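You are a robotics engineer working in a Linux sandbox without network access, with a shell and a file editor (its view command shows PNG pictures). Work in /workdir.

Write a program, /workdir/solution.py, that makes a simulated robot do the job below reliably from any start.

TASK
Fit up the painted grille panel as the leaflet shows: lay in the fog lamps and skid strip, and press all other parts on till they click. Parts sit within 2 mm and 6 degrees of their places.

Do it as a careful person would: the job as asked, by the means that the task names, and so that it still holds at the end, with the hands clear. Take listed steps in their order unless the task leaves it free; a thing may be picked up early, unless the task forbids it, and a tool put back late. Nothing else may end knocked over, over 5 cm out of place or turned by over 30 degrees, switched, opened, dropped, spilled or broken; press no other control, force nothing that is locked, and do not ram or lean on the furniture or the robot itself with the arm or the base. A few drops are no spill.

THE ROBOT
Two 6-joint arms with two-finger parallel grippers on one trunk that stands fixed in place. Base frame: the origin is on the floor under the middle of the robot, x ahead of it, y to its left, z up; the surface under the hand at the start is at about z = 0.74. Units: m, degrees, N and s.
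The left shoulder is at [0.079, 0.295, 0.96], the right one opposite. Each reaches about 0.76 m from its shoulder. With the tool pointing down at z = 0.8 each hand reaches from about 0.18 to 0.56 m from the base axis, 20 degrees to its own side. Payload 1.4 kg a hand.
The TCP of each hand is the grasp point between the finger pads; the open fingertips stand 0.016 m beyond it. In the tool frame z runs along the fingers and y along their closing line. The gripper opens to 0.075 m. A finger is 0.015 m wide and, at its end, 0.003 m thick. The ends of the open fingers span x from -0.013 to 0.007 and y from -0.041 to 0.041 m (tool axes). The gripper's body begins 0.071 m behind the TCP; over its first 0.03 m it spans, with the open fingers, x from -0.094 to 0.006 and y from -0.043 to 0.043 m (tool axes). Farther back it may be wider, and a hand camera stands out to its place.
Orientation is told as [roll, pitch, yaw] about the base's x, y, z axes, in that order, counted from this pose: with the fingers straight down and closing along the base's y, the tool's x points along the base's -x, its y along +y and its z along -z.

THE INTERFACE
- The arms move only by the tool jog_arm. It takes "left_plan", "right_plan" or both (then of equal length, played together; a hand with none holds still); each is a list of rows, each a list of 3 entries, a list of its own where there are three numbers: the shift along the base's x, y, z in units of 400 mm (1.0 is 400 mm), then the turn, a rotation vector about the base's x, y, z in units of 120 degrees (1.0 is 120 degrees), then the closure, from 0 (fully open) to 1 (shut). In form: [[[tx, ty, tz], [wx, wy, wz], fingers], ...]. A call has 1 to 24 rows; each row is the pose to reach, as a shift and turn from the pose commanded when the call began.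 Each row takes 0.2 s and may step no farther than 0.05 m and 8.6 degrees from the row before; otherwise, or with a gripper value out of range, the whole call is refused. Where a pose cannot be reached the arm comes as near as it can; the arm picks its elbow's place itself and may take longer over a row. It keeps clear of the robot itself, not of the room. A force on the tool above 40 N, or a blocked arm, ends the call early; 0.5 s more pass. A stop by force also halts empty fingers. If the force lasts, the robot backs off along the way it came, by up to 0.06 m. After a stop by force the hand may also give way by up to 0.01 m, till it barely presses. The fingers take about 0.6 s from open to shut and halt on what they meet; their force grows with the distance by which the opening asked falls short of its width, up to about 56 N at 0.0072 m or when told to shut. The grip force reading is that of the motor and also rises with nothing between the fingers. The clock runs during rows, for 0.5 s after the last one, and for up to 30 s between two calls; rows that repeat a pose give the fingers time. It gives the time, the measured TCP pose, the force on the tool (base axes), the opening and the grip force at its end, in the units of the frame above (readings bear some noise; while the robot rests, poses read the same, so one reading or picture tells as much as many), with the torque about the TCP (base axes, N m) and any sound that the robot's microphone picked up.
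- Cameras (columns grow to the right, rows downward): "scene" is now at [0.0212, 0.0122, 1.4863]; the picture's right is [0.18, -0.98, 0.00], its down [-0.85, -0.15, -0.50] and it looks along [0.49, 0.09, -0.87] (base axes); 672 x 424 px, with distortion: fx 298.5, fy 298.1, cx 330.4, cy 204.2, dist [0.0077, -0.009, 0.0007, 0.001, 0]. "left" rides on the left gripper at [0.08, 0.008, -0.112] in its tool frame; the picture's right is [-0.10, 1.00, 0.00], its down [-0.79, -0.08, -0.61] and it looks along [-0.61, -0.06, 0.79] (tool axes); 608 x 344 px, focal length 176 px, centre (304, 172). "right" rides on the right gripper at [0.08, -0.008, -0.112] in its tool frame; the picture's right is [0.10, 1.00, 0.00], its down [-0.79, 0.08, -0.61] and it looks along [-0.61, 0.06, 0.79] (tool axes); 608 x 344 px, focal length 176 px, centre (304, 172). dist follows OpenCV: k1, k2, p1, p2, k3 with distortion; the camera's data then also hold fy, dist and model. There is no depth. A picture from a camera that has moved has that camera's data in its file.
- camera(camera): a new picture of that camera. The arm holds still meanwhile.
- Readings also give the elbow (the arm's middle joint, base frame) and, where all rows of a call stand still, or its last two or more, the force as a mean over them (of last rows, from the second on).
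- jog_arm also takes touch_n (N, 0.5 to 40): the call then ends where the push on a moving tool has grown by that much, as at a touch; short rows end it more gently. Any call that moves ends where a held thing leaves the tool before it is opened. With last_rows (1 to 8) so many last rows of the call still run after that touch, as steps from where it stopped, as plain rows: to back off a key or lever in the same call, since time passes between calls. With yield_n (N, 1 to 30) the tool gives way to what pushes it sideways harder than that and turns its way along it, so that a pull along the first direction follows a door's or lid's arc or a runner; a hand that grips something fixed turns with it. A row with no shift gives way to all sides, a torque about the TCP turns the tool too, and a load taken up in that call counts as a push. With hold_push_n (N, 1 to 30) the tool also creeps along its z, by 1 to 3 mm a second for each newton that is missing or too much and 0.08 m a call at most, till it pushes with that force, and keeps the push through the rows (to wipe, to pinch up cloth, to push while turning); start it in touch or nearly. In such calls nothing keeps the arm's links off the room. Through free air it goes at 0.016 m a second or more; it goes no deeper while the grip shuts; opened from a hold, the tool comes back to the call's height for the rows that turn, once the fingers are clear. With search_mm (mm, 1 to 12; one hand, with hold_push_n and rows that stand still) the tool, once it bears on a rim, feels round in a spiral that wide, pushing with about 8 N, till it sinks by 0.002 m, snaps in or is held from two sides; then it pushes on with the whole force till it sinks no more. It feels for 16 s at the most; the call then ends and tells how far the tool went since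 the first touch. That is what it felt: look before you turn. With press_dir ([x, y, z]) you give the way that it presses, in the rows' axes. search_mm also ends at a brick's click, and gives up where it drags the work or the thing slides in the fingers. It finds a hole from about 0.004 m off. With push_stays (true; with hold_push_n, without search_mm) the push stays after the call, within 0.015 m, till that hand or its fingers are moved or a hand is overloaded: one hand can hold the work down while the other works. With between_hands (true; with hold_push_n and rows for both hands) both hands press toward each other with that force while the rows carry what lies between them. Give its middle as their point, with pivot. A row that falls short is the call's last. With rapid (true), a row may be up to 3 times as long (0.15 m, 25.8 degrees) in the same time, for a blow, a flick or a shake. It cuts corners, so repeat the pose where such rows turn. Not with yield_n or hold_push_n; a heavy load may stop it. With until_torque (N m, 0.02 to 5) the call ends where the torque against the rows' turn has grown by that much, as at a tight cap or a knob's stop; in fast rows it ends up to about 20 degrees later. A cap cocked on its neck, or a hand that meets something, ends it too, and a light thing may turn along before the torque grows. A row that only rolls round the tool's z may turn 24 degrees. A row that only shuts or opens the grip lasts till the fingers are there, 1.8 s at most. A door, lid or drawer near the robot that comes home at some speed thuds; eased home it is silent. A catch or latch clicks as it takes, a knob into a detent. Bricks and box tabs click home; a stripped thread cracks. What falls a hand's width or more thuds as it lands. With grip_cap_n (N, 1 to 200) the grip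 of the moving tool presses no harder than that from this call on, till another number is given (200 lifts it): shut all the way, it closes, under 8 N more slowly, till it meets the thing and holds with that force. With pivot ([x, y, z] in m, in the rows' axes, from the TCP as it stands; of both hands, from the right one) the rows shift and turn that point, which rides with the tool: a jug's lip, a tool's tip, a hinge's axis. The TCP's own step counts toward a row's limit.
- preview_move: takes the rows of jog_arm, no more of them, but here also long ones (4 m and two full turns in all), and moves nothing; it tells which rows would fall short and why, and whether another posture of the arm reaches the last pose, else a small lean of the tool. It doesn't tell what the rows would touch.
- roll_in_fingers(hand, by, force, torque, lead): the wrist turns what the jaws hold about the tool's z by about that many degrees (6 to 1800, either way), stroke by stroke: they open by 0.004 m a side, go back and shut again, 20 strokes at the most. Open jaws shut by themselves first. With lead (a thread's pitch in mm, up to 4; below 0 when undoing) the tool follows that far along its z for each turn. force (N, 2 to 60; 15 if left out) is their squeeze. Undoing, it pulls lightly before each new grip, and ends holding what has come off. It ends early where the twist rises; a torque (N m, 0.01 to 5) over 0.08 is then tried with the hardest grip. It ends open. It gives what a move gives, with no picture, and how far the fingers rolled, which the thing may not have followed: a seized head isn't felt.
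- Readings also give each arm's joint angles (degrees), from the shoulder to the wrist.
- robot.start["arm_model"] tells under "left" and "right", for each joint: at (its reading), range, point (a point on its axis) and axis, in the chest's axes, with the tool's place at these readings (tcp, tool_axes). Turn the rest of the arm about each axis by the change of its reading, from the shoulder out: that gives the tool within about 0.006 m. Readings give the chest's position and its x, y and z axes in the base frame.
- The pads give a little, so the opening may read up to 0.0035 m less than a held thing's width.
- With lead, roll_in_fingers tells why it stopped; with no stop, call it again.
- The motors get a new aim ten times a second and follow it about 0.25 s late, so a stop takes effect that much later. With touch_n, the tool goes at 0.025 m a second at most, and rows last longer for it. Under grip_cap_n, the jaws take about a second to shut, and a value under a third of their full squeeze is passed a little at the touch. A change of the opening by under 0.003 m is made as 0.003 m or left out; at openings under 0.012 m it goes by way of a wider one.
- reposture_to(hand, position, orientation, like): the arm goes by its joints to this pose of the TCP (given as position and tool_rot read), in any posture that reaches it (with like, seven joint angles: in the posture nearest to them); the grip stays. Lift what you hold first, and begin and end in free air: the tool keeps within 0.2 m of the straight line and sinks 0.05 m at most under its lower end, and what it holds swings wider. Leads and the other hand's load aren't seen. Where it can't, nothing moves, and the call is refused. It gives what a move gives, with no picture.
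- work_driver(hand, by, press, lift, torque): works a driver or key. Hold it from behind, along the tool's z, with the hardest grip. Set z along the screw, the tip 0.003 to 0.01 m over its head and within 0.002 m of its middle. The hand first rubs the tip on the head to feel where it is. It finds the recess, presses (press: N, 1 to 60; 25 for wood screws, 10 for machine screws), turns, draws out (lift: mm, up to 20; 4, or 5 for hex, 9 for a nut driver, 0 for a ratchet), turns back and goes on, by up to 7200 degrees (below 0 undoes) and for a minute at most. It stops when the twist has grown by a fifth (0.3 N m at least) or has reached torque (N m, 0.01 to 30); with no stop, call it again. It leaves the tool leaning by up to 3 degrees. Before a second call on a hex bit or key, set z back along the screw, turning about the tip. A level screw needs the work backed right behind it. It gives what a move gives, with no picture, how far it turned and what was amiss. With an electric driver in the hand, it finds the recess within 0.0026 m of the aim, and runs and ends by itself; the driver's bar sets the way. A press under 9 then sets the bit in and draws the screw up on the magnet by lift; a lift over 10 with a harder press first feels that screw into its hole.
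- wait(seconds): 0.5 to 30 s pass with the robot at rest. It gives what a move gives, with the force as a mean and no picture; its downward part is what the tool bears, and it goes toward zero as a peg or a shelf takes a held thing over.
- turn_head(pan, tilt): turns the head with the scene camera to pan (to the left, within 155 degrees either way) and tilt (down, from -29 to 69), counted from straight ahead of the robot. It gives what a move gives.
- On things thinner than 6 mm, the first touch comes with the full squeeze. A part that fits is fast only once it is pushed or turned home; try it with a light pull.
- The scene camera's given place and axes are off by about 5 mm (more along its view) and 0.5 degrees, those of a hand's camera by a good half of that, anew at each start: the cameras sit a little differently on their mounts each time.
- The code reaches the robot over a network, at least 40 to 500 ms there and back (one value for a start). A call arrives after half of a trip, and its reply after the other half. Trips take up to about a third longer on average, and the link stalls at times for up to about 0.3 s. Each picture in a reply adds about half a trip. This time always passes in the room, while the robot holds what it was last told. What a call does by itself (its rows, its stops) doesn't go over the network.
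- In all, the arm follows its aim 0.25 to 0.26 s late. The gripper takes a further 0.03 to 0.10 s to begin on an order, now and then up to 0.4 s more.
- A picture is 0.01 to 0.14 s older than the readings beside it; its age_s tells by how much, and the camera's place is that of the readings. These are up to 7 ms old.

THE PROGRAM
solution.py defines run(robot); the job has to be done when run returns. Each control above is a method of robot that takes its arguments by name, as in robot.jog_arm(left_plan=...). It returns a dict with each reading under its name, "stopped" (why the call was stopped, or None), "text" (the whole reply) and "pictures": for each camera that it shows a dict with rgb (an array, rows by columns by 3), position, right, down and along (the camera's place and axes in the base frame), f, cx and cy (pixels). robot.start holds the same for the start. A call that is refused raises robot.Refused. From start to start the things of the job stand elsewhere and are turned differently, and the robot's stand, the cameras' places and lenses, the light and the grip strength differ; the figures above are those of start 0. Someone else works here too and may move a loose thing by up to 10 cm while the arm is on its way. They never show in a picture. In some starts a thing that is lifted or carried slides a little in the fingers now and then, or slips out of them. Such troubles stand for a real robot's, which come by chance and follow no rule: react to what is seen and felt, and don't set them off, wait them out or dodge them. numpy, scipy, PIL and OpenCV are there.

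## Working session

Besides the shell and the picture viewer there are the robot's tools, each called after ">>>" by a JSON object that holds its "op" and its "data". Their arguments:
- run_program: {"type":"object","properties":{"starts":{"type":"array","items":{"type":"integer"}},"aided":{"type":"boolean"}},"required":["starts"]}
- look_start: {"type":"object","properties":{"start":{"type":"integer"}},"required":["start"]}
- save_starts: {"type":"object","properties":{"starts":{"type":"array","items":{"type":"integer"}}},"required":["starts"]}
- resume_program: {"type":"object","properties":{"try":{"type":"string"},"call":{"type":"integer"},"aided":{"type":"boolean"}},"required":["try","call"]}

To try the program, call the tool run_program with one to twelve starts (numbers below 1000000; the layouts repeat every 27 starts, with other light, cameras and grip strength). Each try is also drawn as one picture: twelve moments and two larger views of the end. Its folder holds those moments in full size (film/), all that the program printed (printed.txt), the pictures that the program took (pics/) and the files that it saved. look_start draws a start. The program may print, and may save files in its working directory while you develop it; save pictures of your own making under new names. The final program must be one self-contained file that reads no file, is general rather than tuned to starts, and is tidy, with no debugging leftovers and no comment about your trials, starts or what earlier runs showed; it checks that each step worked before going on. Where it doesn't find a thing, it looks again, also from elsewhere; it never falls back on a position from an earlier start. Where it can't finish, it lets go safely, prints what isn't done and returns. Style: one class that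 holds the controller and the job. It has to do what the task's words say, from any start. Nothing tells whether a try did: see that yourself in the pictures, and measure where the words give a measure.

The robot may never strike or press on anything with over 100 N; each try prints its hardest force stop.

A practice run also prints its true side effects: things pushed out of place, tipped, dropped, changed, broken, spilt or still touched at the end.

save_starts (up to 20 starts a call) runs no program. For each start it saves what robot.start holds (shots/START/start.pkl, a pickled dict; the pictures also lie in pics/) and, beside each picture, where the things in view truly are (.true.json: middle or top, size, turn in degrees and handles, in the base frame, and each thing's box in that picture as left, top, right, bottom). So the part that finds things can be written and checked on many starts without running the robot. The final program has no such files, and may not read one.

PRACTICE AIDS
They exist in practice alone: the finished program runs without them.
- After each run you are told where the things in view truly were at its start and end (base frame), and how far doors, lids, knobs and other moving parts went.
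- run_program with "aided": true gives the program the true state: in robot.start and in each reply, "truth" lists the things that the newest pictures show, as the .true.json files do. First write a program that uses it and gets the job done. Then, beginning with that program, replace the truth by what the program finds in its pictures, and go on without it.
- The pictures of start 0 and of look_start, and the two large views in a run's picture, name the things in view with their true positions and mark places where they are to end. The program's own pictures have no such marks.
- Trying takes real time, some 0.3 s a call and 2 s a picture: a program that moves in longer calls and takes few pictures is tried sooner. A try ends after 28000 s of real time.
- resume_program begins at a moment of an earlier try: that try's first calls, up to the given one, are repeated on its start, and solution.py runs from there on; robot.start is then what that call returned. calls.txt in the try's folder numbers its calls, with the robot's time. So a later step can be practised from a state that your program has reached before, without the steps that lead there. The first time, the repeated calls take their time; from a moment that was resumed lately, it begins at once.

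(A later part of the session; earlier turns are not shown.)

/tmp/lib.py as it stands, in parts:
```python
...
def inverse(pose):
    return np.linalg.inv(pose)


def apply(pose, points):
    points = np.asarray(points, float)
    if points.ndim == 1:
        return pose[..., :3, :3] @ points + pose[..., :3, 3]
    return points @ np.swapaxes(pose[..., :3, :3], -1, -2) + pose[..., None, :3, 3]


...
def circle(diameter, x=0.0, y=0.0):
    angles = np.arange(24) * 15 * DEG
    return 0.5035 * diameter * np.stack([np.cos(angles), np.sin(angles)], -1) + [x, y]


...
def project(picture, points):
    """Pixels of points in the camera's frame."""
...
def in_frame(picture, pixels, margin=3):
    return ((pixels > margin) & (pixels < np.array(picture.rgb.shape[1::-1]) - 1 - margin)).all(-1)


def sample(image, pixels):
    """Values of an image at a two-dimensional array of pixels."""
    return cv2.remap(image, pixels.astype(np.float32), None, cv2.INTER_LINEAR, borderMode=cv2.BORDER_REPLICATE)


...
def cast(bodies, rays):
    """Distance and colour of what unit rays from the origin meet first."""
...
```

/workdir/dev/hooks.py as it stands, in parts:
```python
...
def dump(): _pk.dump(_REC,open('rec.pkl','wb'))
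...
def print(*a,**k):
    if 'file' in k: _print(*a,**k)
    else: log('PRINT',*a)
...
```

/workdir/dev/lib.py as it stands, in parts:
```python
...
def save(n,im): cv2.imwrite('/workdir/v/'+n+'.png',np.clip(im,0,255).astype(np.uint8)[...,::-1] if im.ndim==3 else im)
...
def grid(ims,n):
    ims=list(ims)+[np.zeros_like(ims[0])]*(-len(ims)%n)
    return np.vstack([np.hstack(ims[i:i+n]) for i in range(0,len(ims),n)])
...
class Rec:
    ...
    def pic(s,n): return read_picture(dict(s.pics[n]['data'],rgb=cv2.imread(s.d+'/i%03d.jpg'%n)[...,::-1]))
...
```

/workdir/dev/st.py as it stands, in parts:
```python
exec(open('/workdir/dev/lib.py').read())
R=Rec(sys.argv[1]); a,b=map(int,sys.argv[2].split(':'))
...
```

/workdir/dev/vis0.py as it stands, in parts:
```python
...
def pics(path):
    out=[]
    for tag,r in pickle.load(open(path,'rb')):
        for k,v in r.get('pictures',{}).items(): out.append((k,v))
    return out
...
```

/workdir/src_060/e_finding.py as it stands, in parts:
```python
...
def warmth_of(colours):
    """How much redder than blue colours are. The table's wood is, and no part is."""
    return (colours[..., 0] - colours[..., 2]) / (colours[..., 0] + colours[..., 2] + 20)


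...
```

View /workdir/v/a.png

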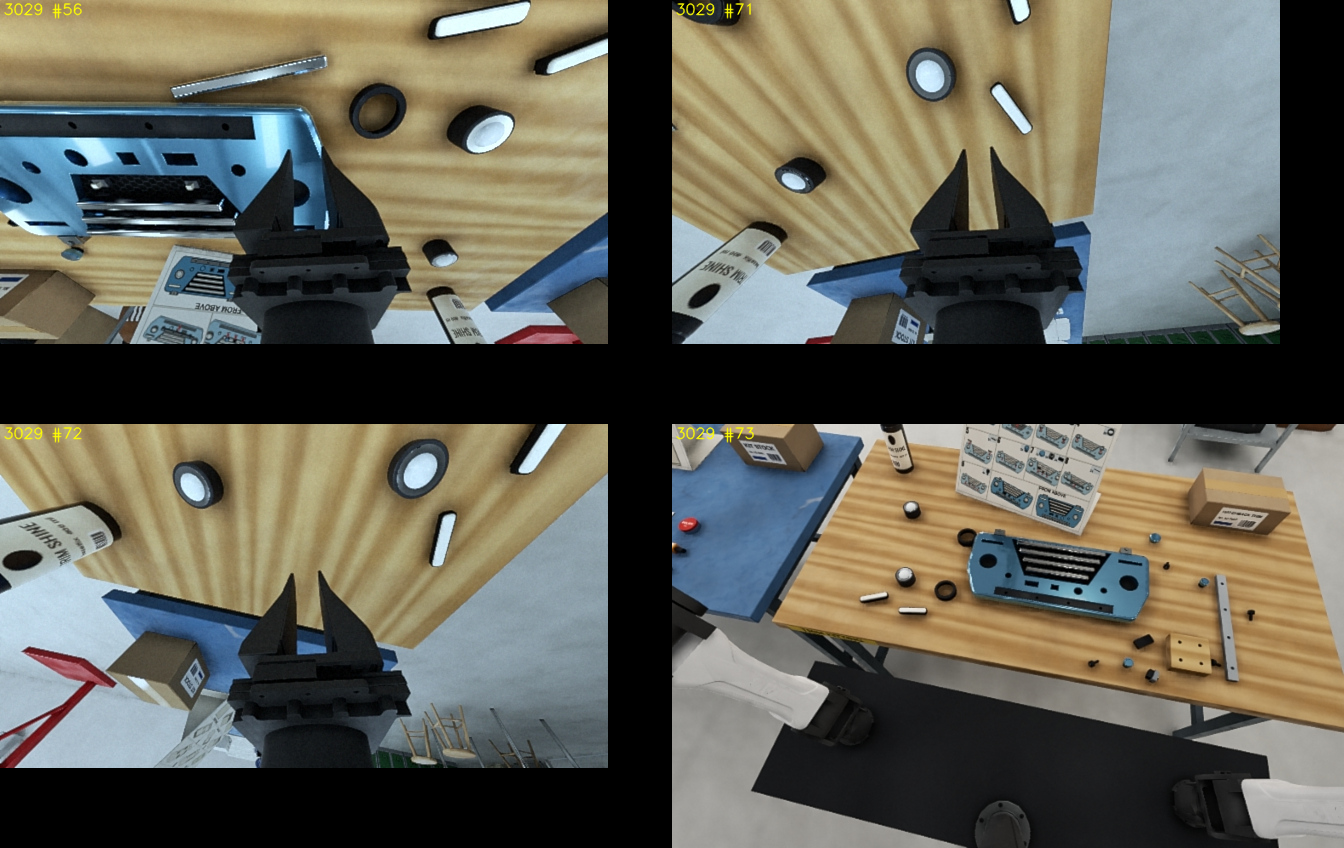

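```bash
cd /workdir && cat dev/lib.py; sed -n 60,183p src/c_vision.py; ls -d runs/*/rec.pkl | wc -l; ls shots | wc -l; df -h /workdir | tail -1; nproc; free -g | head -2
```

```text
"""dev: load the src pieces into one namespace, with a tap on trace()"""
import glob,pickle,json,time,sys,os
_src=''.join(open(f).read() for f in sorted(glob.glob('/workdir/src/[a-y]_*.py')))
_src=_src.replace("    fit.share = fit.length /","    fit.dbg=(edges,targets,weight,misfit(state),project(picture, apply(place(state), edges.points)))\n    fit.share = fit.length /")
open('/tmp/_all.py','w').write(_src)
exec(compile(_src,'/tmp/_all.py','exec'))
np.set_printoptions(precision=2,suppress=True,linewidth=200)
def save(n,im): cv2.imwrite('/workdir/v/'+n+'.png',np.clip(im,0,255).astype(np.uint8)[...,::-1] if im.ndim==3 else im)
def toolread(r,h):
    T=shift(*r[h+'_position']); T[:3,:3]=Rotation.from_euler('xyz',r[h+'_tool_rot'],degrees=True).as_matrix(); return T@FINGERS_DOWN
def oldlog(st):
    D=f'/workdir/runs/006_start{st}'; L=pickle.load(open(D+'/log.pkl','rb'))
    for i,(t,r) in enumerate(L):
        if t.startswith('cam'): yield t,(lambda r=r:read_picture(list(pickle.load(open(D+'/'+r['pictures'],'rb')).values())[0])),L[i-1][1]
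def start(st): return pickle.load(open(f'/workdir/shots/{st}/start.pkl','rb'))
def truth(st): return json.load(open(f'/workdir/shots/{st}/pics/000_scene.true.json'))['things']
def draw(pic,fits,box=None,z=2,size=None):
    if box is None: box=(0,0,pic.rgb.shape[1],pic.rgb.shape[0])
    x0,y0,x1,y1=[int(v) for v in box]
    if size: z=size/(x1-x0)
    M=np.array([[z,0,(0.5-x0)*z-.5],[0,z,(0.5-y0)*z-.5]])
    im=cv2.warpAffine(pic.rgb,M,(int(round((x1-x0)*z)),int(round((y1-y0)*z))),flags=cv2.INTER_CUBIC).clip(0,255).astype(np.uint8)
    for f in fits:
        if not hasattr(f,'dbg'): continue
        e,t,w,r,px=f.dbg
        for p,ww,rr,w0 in zip(px,w,r,e.weight):
            q=M@[*p,1]; cv2.circle(im,(int(q[0]*16),int(q[1]*16)),12,(0,255,0) if abs(rr)<1 and ww>.3*w0 else (255,0,0),-1,cv2.LINE_AA,4)
    return im
def grid(ims,n):
    ims=list(ims)+[np.zeros_like(ims[0])]*(-len(ims)%n)
    return np.vstack([np.hstack(ims[i:i+n]) for i in range(0,len(ims),n)])
KINDS={k.name:k for k in LEAFLET}
def truth_parts(T):
    out=[]
    for t in T:
        k=KINDS.get(t['name'])
        if k: out.append(SimpleNamespace(kind=k,tilt=k.tilts[0],pose=lying(k,*t['centre'][:2],t['yaw']*DEG,k.tilts[0]),seat=None))
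    return out
def rpy(T): return Rotation.from_matrix((T@FINGERS_DOWN)[:3,:3]).as_euler('xyz',degrees=True).round().astype(int)
SHAPES={k.name:k.shape for k in LEAFLET+[BLOCK]}; SHAPES.update({'panel':PANEL,'palm':PALM,'f1':FINGERS[1],'f-1':FINGERS[-1]})
class Rec:
    def __init__(s,name):
        s.d='/workdir/runs/'+name; s.R=pickle.load(open(s.d+'/rec.pkl','rb')); s.pics={r['n']:r for r in s.R if r['what']=='pic'}; s.fits=[r for r in s.R if r['what']=='fit']
    def pic(s,n): return read_picture(dict(s.pics[n]['data'],rgb=cv2.imread(s.d+'/i%03d.jpg'%n)[...,::-1]))
def bod(L): return [(SHAPES[n],p) for n,p in L if n in SHAPES]
def asfit(pic,f,key='T'):
    e=outline(pic,moved(f[key],bod(f['bodies'])),bod(f['others'])); px=project(pic,e.points)
    return SimpleNamespace(dbg=(e,px,e.weight,0*e.weight,px))
def label(im,t): im=np.ascontiguousarray(im); cv2.putText(im,str(t),(3,14),0,.45,(255,255,0),1,cv2.LINE_AA); return im
def crop(pic,f,fits,half=45,size=300,t=''):
    c=project(pic,apply(f['T'],bod(f['bodies'])[0][0].centre)); c=np.clip(c,30,[578,314]); return label(draw(pic,fits,(c[0]-half,c[1]-half,int(c[0]-half)+2*half,int(c[1]-half)+2*half),size=size),t)
def plot(series,w=300,h=200,t='',lim=None):
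    im=np.full((h,w,3),255,np.uint8); A=np.vstack([np.column_stack(s) for s in series]); lo,hi=(A.min(0),A.max(0)) if lim is None else np.array(lim,float)
    for s,c in zip(series,[(200,0,0),(0,0,220),(0,150,0),(200,120,0),(0,0,0),(150,0,150)]*9):
        P=((np.column_stack(s)-lo)/(hi-lo+1e-9)*[w-20,-(h-36)]+[10,h-16]).astype(np.int32); cv2.polylines(im,[P],False,c,1,cv2.LINE_AA)
        for p in P: cv2.circle(im,tuple(int(v) for v in p),2,c,-1)
    cv2.putText(im,'%s y %.2f..%.2f'%(t,lo[1],hi[1]),(3,12),0,.4,(0,0,0),1,cv2.LINE_AA); cv2.putText(im,'x %.2f..%.2f'%(lo[0],hi[0]),(3,h-3),0,.4,(0,0,0),1,cv2.LINE_AA); im[:,-1]=0; im[-1]=0; return im
def picjoints(R,n):
    h=R.pics[n]['cam']; st=int(R.d.split('start')[1])%27; r=start(st)
    mount=inverse(toolread(r,h))@read_picture(r['pictures'][h]).pose
    T=read_picture(dict(R.pics[n]['data'],rgb=np.zeros((2,2,3)))).pose@inverse(mount)
    return h,T,backward(inverse(SHOULDER[h])@T)


def outline(picture, bodies, others):
    """Points on the visible outlines of bodies in the camera's frame, with the colour step across each."""
    found = []
    for shape, pose in bodies:
        facing = (shape.faces * (inverse(pose)[:3, 3] - shape.points)[:, None]).sum(-1)
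        rim = facing[:, 0] * facing[:, 1] < 0
        found.append(np.column_stack([apply(pose, shape.points[rim]), shape.steps[rim] @ pose[:3, :3].T,
                                      shape.faces[rim].sum(1) @ pose[:3, :3].T, shape.paint[rim]]))
    found = np.vstack(found)
    found = found[(found[:, 2] > 0.02) & in_frame(picture, project(picture, found[:, :3]))]
    points, steps, paint = found[:, :3], found[:, 3:6], found[:, 9].astype(int)
    outward = unit(np.cross(points, steps))
    outward *= np.sign((outward * found[:, 6:9]).sum(1))[:, None]
    along = project(picture, points + steps / 2) - project(picture, points - steps / 2)
    across = unit(along[:, ::-1] * [1, -1])
    scale = ((project(picture, points + 1e-5 * outward) - project(picture, points)) * across).sum(1) / 1e-5
    rays = unit(points + np.array([-2, 0.02, 1.5])[:, None, None] * outward / (np.abs(scale)[:, None] + 1e-6))
    distance, colour = (a.reshape(3, -1) for a in cast(bodies + others, rays.reshape(-1, 3)))
    seen = (distance > norm(points) - [[0.02], [0.0005], [0.02]]).all(0) & (colour[1:] != paint).all(0)
    return SimpleNamespace(points=points[seen], across=(across * np.sign(scale)[:, None])[seen],
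                           contrast=unit(PALETTE[colour[2]] - PALETTE[paint])[seen],
                           weight=np.minimum(norm(along) / 3, 1)[seen])


def search(picture, belief, place, edges):
    """The state, among those the belief allows, that lays the outline best on the picture."""
    root = root_of(belief)
    every = slice(None, None, 1 + len(edges.points) // 250)
    points, across = edges.points[every], edges.across[every]
    contrast, weight = edges.contrast[every], edges.weight[every]
    pixels = project(picture, apply(place(np.vstack([belief.mean, belief.mean + 0.01 * root.T])), points))
    ways, sizes, _ = np.linalg.svd((pixels[1:] - pixels[0]).reshape(len(root), -1) / 0.01, full_matrices=False)
    spread = norm(sizes) / np.sqrt(len(points))
    basis = (root @ ways[:, :6]).T
    random = np.random.default_rng(0)
    guesses = np.vstack([np.zeros(6), random.normal(size=(1500, 6)) * random.uniform(0.5, 1.6, (1500, 1))])
    best, scatter = guesses[:1], 1.0
    while scatter * spread > 0.6:
        reach = np.clip(0.4 * scatter * spread, 1, 6)
        image = cv2.GaussianBlur(picture.rgb, (0, 0), 0.6 * reach)
        pixels = project(picture, apply(place(belief.mean + guesses @ basis), points))
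        step = ((sample(image, pixels + reach * across) - sample(image, pixels - reach * across)) * contrast).sum(-1)
        score = 60 * np.tanh(step / 50) @ weight / weight.sum() - 0.5 * (guesses**2).sum(1)
        best = guesses[np.argsort(-score)[:20]]
        scatter *= 0.7
        jitter = random.normal(size=(500, 6))
        jitter *= np.minimum(0.4 * scatter * sizes[0] / (sizes[:6] + 1e-9), 0.5 * scatter**0.5)
        guesses = np.vstack([best, np.repeat(best, 25, 0) + jitter])
    return belief.mean + best[0] @ basis


def trace(picture, belief, place, bodies, others):
    """Fits the outline of bodies to a picture.

    place(states) gives the pose of the bodies' common frame in the camera's; others, in the camera's frame, may
    hide them. Returns the new belief, with the share and the length of the outline that was found.
    """
    def edges_at(state):
        pose = place(state)
        edges = outline(picture, moved(pose, bodies), others)
        edges.points = apply(inverse(pose), edges.points)
        return edges

    def misfit(states):
        return ((project(picture, apply(place(states), edges.points)) - targets) * edges.across).sum(-1)

    unseen = SimpleNamespace(mean=belief.mean, cov=belief.cov, surprise=0.0, share=0.0, length=0.0)
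    edges = edges_at(belief.mean)
    if edges.weight.sum() < 4 or len(edges.points) < 6:
        return unseen
    state = search(picture, belief, place, edges)
    image = cv2.GaussianBlur(picture.rgb, (0, 0), 0.7)
    for reach in (3, 2, 1.5):
        edges = edges_at(state)
        if edges.weight.sum() < 4:
            return unseen
        pixels = project(picture, apply(place(state), edges.points))
        offsets = np.arange(-reach - 1, reach + 1.1, 0.5)
        profile = (sample(image, pixels + offsets[:, None, None] * edges.across) * edges.contrast).sum(-1)
        slope = profile[2:] - profile[:-2]
        peaks = np.where((slope[1:-1] >= slope[2:]) & (slope[1:-1] > slope[:-2]), slope[1:-1], 0)
        index, column = (peaks / (1 + (offsets[2:-2, None] / reach) ** 2)).argmax(0), np.arange(len(pixels))
        before, peak, after = (slope[index + k, column] for k in range(3))
        fine = np.clip(0.25 * (after - before) / np.maximum(2 * peak - before - after, 1e-6), -0.25, 0.25)
        targets = pixels + (offsets[index + 2] + fine)[:, None] * edges.across
        weight = edges.weight * np.clip((peaks[index, column] - 4) / 8, 1e-6, 1)
        sigma = 0.3 * np.sqrt((1 + weight.sum() / 60) / weight)
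        fit = adjust(belief, misfit, sigma, state, outlier=0.6 * reach, shared=0.2)
        state = fit.mean
    fit.length = weight @ (np.abs(misfit(state)) < 1)
    fit.share = fit.length / edges.weight.sum()
    return fit


def top_view(picture, image, xs, ys, z):
    """An image of the picture, laid out on a level grid with x along its rows."""
    grid = np.stack(np.broadcast_arrays(xs[:, None], ys[None], z), -1)
    return sample(image, project(picture, apply(inverse(picture.pose), grid)))


def find_panel(picture):
    """Pose of the panel in the room, with x to the right and y away from the robot, and the camera's error."""
    cell = 4 * MM
    xs, ys = np.arange(0.05, 0.95, cell), np.arange(-0.7, 0.7, cell)
    view = top_view(picture, picture.rgb, xs, ys, PANEL_Z)
    blueness = np.clip(4 * (view[..., 2] - view[..., 0]) / (view.mean(-1) + 20), -1, 1)
    patches = [(np.multiply(PANEL_OUTLINE, [1.06, 1.12]), -1), (PANEL_OUTLINE, 1)] + [(h, -0.5) for h in PANEL_HOLES]
    matches = []
    for yaw in np.arange(-120, -59, 1.5) * DEG:
        template = np.zeros((111, 151), np.float32)
        for patch, value in patches:
            cells = np.dot(patch, turn("z", yaw)[:2, :2].T) * MM / cell + [55, 75]
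            cv2.fillPoly(template, [np.int32(16 * cells[:, ::-1])], value, shift=4)
        _, score, _, (column, row) = cv2.minMaxLoc(cv2.matchTemplate(blueness, template, cv2.TM_CCORR))
        matches.append((score, shift(xs[row + 55], ys[column + 75], PANEL_Z) @ turn("z", yaw)))
    rough = max(matches, key=lambda match: match[0])[1]
    belief = new_belief([*SCENE_SIGMA, 8 * MM, 8 * MM, 0, 0, 0, 2 * DEG])
    fit = trace(picture, belief, lambda s: inverse(picture.pose @ to_pose(s[..., :6])) @ rough @ to_pose(s[..., 6:]),
                [(PANEL, shift())], [])
    if fit.share < 0.6:
        raise RuntimeError("the panel isn't in sight")
    return rough @ to_pose(fit.mean[6:]), to_pose(fit.mean[:6])
259
27
/dev/vda        252G   26G   56G  32% /
2
               total        used        free      shared  buff/cache   available
Mem:               3           0           3           0           0           3
```

```bash
cd /workdir && cat > dev/cast.py <<'E'
exec(open('/workdir/dev/lib.py').read())
done={}; out=[]
for f in sorted(glob.glob('/workdir/runs/0[2-9]*/rec.pkl'),key=lambda f:-os.path.getsize(f)):
    name=f.split('/')[-2]; st=int(name.split('start')[1])
    if st in done: continue
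    try: R=Rec(name)
    except Exception: continue
    N=[r for r in R.R if r['what']=='notice']
    if len(N)<3: continue
    done[st]=1; acc={}
    for e in N[:40]:
        cam=R.pics[e['n']]['cam']
        if not os.path.exists(R.d+'/i%03d.jpg'%e['n']): continue
        p=R.pic(e['n']); p.pose=e['pose']; A=acc.setdefault(cam,{})
        rgb=p.rgb[::3,::3].reshape(-1,3); w=warmth_of(rgb); l=rgb.mean(1)
        if ((w>.2)&(l>60)).sum()>500: A.setdefault('wood',[]).append(np.median(rgb[(w>.2)&(l>60)],0))
        def at(pts):
            q=apply(inverse(p.pose),pts); px=project(p,q); ok=in_frame(p,px)&(q[:,2]>.03)
            if cam!='scene': ok&=px[:,1]<140
            return list(sample(p.rgb,px[None])[0][ok])
        for k,T,fit,t in e['parts']:
            if k=='running lamp' and not t: A.setdefault('white',[]).extend(at(apply(T,[(x,0,.019) for x in(-.015,0,.015)])))
            if k=='fog lamp': A.setdefault('white',[]).extend(at(apply(T,[(0,0,.034)])))
            if k=='skid strip': A.setdefault('grey',[]).extend(at(apply(T,[(x,0,.012) for x in(-.08,0,.08)])))
        A.setdefault('blue',[]).extend(at(apply(e['panel'],[(x,y,0) for x in(-.22,-.15,.15,.22) for y in(-.03,.04)])))
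        if cam!='scene': A.setdefault('black',[]).append(p.rgb[245:275,260:380].mean((0,1)))
    for cam,A in acc.items(): out.append((st,cam,{k:np.median(v,0) for k,v in A.items() if len(v)>=(1 if k in('wood','black') else 3)}))
pickle.dump(out,open('/workdir/dev/cast.pkl','wb')); print(len(done))
E
time timeout 550 python3 dev/cast.py; python3 - <<'E'
exec(open('/workdir/dev/lib.py').read())
O=pickle.load(open('/workdir/dev/cast.pkl','rb'))
for k in('wood','white','grey','blue','black'):
    for cam in('scene','left','right'):
        V=np.array([A[k] for s,c,A in O if c==cam and k in A])
        if len(V): print(k,cam,len(V),np.median(V,0),'warmth pct',np.percentile(warmth_of(V),[0,2,10,50,90,98,100]),'light',np.percentile(V.mean(1),[0,50,100]))
for s,c,A in O:
    if s==3029: print(c,{k:(v.round(),round(float(warmth_of(v)),3)) for k,v in A.items()})
ims=[]
for a,b in(('wood','white'),('wood','grey'),('black','white'),('black','grey'),('blue','white'),('wood','black')):
    P=np.array([(warmth_of(A[a]),warmth_of(A[b])) for s,c,A in O if a in A and b in A and c!='scene'])
    im=np.full((300,400,3),255,np.uint8); lo,hi=P.min(0),P.max(0)
    for p in (P-lo)/(hi-lo)*[380,-260]+[10,280]: cv2.circle(im,tuple(int(v) for v in p),2,(200,0,0),-1)
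    cv2.putText(im,'%s %.2f..%.2f / %s %.2f..%.2f r=%.2f'%(a,lo[0],hi[0],b,lo[1],hi[1],np.corrcoef(P.T)[0,1]),(3,12),0,.4,(0,0,0),1,cv2.LINE_AA); im[:,-1]=0; im[-1]=0; ims.append(im)
save('a',grid(ims,3))
E
```

```text
170
wood scene 170 [182.   145.25  94.  ] warmth pct [0.25 0.26 0.27 0.29 0.32 0.34 0.36] light [113.67 140.67 177.  ]
wood left 169 [176.  139.   89.5] warmth pct [0.24 0.26 0.27 0.3  0.33 0.35 0.39] light [104.67 134.83 161.33]
wood right 168 [174.25 137.    87.5 ] warmth pct [0.24 0.27 0.28 0.3  0.33 0.35 0.39] light [102.   132.92 170.  ]
white scene 170 [233.81 233.33 230.63] warmth pct [-0.05 -0.04 -0.01  0.01  0.03  0.05  0.07] light [193.4  232.58 254.23]
white left 158 [226.46 227.04 224.59] warmth pct [-0.08 -0.04 -0.02  0.    0.03  0.05  0.09] light [174.22 226.39 253.29]
white right 115 [227.28 228.07 226.59] warmth pct [-0.05 -0.03 -0.02  0.    0.03  0.04  0.09] light [178.74 227.86 254.93]
grey scene 170 [168.51 171.3  174.18] warmth pct [-0.08 -0.06 -0.04 -0.02  0.01  0.03  0.06] light [135.26 171.58 218.04]
grey left 19 [157.2  160.42 163.19] warmth pct [-0.05 -0.05 -0.04 -0.02 -0.01  0.    0.  ] light [143.68 160.27 180.1 ]
grey right 115 [163.05 167.07 169.97] warmth pct [-0.06 -0.06 -0.04 -0.02  0.01  0.03  0.07] light [123.36 167.15 215.1 ]
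blue scene 170 [ 75.03 116.82 144.69] warmth pct [-0.35 -0.34 -0.31 -0.29 -0.26 -0.25 -0.22] light [ 74.53 111.96 139.88]
blue left 149 [ 75.16 114.   140.1 ] warmth pct [-0.36 -0.33 -0.31 -0.28 -0.25 -0.22 -0.18] light [ 82.36 109.62 165.72]
blue right 140 [ 72.4  111.54 139.2 ] warmth pct [-0.34 -0.33 -0.31 -0.28 -0.26 -0.24 -0.19] light [ 69.63 107.13 185.81]
black left 169 [33.69 32.04 30.34] warmth pct [-0.09 -0.03 -0.01  0.04  0.08  0.12  0.15] light [20.5  31.81 50.16]
black right 168 [30.92 29.63 28.64] warmth pct [-0.11 -0.02  0.    0.04  0.07  0.1   0.14] light [15.32 29.69 49.98]
scene {'wood': (array([175., 139.,  88.], dtype=float32), 0.307), 'white': (array([227., 224., 217.], dtype=float32), 0.021), 'grey': (array([159., 162., 163.], dtype=float32), -0.011), 'blue': (array([ 70., 110., 136.], dtype=float32), -0.29)}
left {'wood': (array([152., 132.,  89.], dtype=float32), 0.241), 'white': (array([216., 244., 254.], dtype=float32), -0.078), 'blue': (array([ 81., 145., 186.], dtype=float32), -0.364), 'black': (array([22., 26., 28.], dtype=float32), -0.093)}
right {'wood': (array([170., 136.,  88.], dtype=float32), 0.295), 'white': (array([228., 230., 229.], dtype=float32), -0.002), 'grey': (array([154., 159., 165.], dtype=float32), -0.031), 'blue': (array([ 65., 103., 129.], dtype=float32), -0.297), 'black': (array([28., 27., 26.], dtype=float32), 0.032)}
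real	0m36.878s
user	0m26.689s
sys	0m1.923s
```

View /workdir/v/a.png

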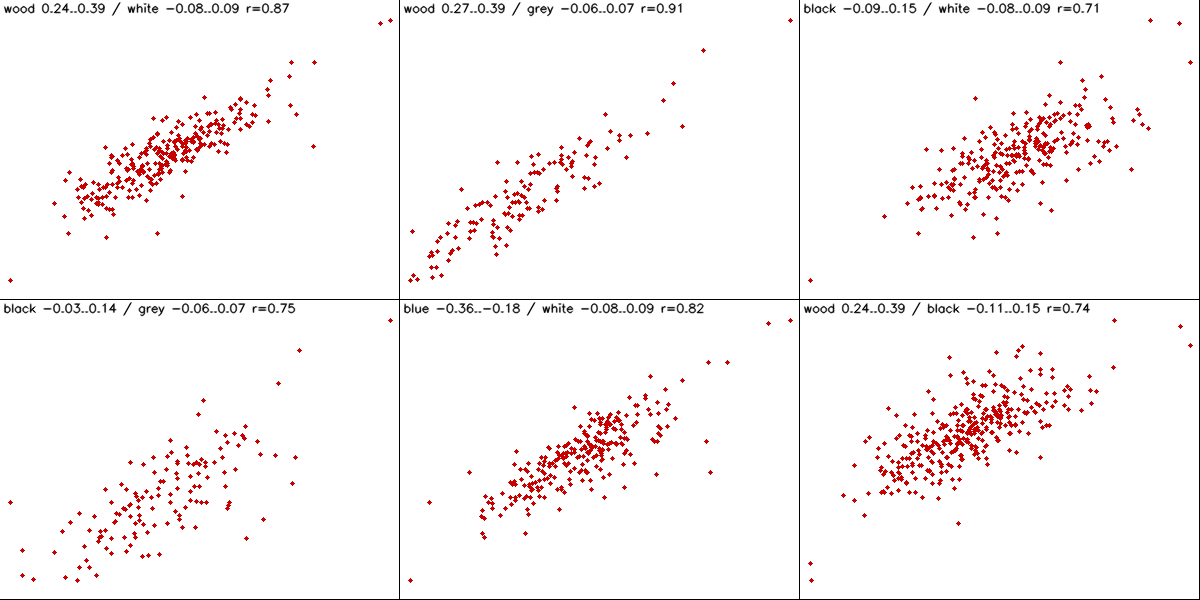

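```bash
cd /workdir && python3 - <<'E'
exec(open('/workdir/dev/lib.py').read())
O=pickle.load(open('/workdir/dev/cast.pkl','rb'))
def wood(rgb):
    rgb=np.float32(rgb).reshape(-1,3); return np.median(rgb[(warmth_of(rgb)>.15)&(rgb.mean(1)>60)],0)
rows=[]
for s,c,A in O:
    f=[f for f in glob.glob('/workdir/runs/*_start%d/pics/000_%s.png'%(s,c))]
    if not f: continue
    rows.append((s,c,A,wood(cv2.imread(f[0])[...,::-1])))
print(len(rows))
for cam in('scene','left','right'):
    W=np.array([w/w.mean() for s,c,A,w in rows if c==cam]); print(cam,np.median(W,0)*140,W.std(0)*140)
N=np.median([w/w.mean() for s,c,A,w in rows],0)
for k in('wood','white','grey','blue','black'):
    a=np.array([(warmth_of(A[k]),warmth_of(A[k]*N/(w/w.mean()))) for s,c,A,w in rows if k in A])
    print(k,'std',a.std(0)*100,'before',np.percentile(a[:,0],[0,2,50,98,100]),'after',np.percentile(a[:,1],[0,2,50,98,100]))
R=Rec('061_start3029')
for cam in('left','right'):
    L=[R.pic(n).rgb for n in list(R.pics)[:90] if R.pics[n]['cam']==cam]
    print(cam,np.array([warmth_of(wood(x)) for x in L]),np.array([warmth_of(x[245:275,260:380].mean((0,1))) for x in L]))
E
```

```text
507
scene [181.57 144.53  93.62] [3.71 1.4  2.81]
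left [182.28 143.9   93.95] [3.99 1.44 2.95]
right [182.12 143.85  94.05] [4.22 1.55 3.11]
wood std [2.09 0.85] before [0.24 0.26 0.3  0.34 0.39] after [0.28 0.29 0.3  0.32 0.33]
white std [2.07 1.3 ] before [-0.08 -0.04  0.    0.05  0.09] after [-0.05 -0.02  0.    0.03  0.04]
grey std [2.19 1.08] before [-0.08 -0.06 -0.02  0.03  0.07] after [-0.06 -0.04 -0.02  0.    0.01]
blue std [2.38 1.66] before [-0.36 -0.33 -0.29 -0.23 -0.18] after [-0.34 -0.31 -0.29 -0.25 -0.2 ]
black std [3.44 2.34] before [-0.11 -0.03  0.04  0.11  0.15] after [-0.06 -0.01  0.04  0.1   0.12]
left [0.21 0.21 0.21 0.2  0.22 0.24 0.21 0.21 0.21 0.23 0.23 0.23 0.23 0.23 0.23 0.23 0.23 0.24 0.23 0.21 0.21 0.21 0.22 0.21 0.21 0.21 0.21 0.21 0.22 0.22] [-0.01 -0.09 -0.08 -0.06 -0.05 -0.1  -0.09 -0.08 -0.06 -0.03 -0.03 -0.03 -0.1  -0.1  -0.1  -0.1  -0.1  -0.1  -0.1  -0.08 -0.07 -0.09 -0.09 -0.07 -0.13 -0.1  -0.1  -0.1  -0.09 -0.1 ]
right [0.3  0.3  0.29 0.3  0.29 0.3  0.29 0.31 0.3  0.29 0.3  0.29 0.31 0.32 0.31 0.29 0.29 0.29 0.29 0.27 0.31 0.3  0.3  0.3  0.3  0.3  0.31 0.3  0.3  0.3  0.26 0.29 0.33 0.29 0.33 0.33 0.32 0.3  0.34
 0.33 0.33 0.31 0.31 0.31 0.31 0.31 0.27 0.3  0.26 0.27 0.3  0.3  0.28 0.28 0.29 0.29] [ 0.15 -0.04  0.07  0.04  0.05  0.08  0.06  0.   -0.01 -0.02 -0.02  0.01  0.07  0.08  0.08  0.05  0.04  0.03  0.03 -0.02  0.02  0.08  0.08  0.08  0.04  0.03  0.01  0.01  0.    0.    0.01  0.04  0.06
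  0.03  0.09  0.1  -0.02 -0.01  0.01  0.01  0.01  0.03  0.02  0.03  0.02  0.02  0.03  0.02  0.03 -0.    0.05  0.03  0.01  0.    0.06  0.03]
```

```bash
cd /workdir && ls && wc -l src/*.py
```

```text
__pycache__
dev
old
pics
runs
shots
solution.py
src
src_017
src_018
src_019
src_021
src_023
src_027
src_029
src_033
src_034
src_038
src_042
src_043
src_049
src_060
start0
v
  186 src/a_core.py
  148 src/b_shapes.py
  183 src/c_vision.py
  357 src/d_plan.py
  257 src/e_finding.py
  740 src/f_job.py
    7 src/z_run.py
 1878 total
```

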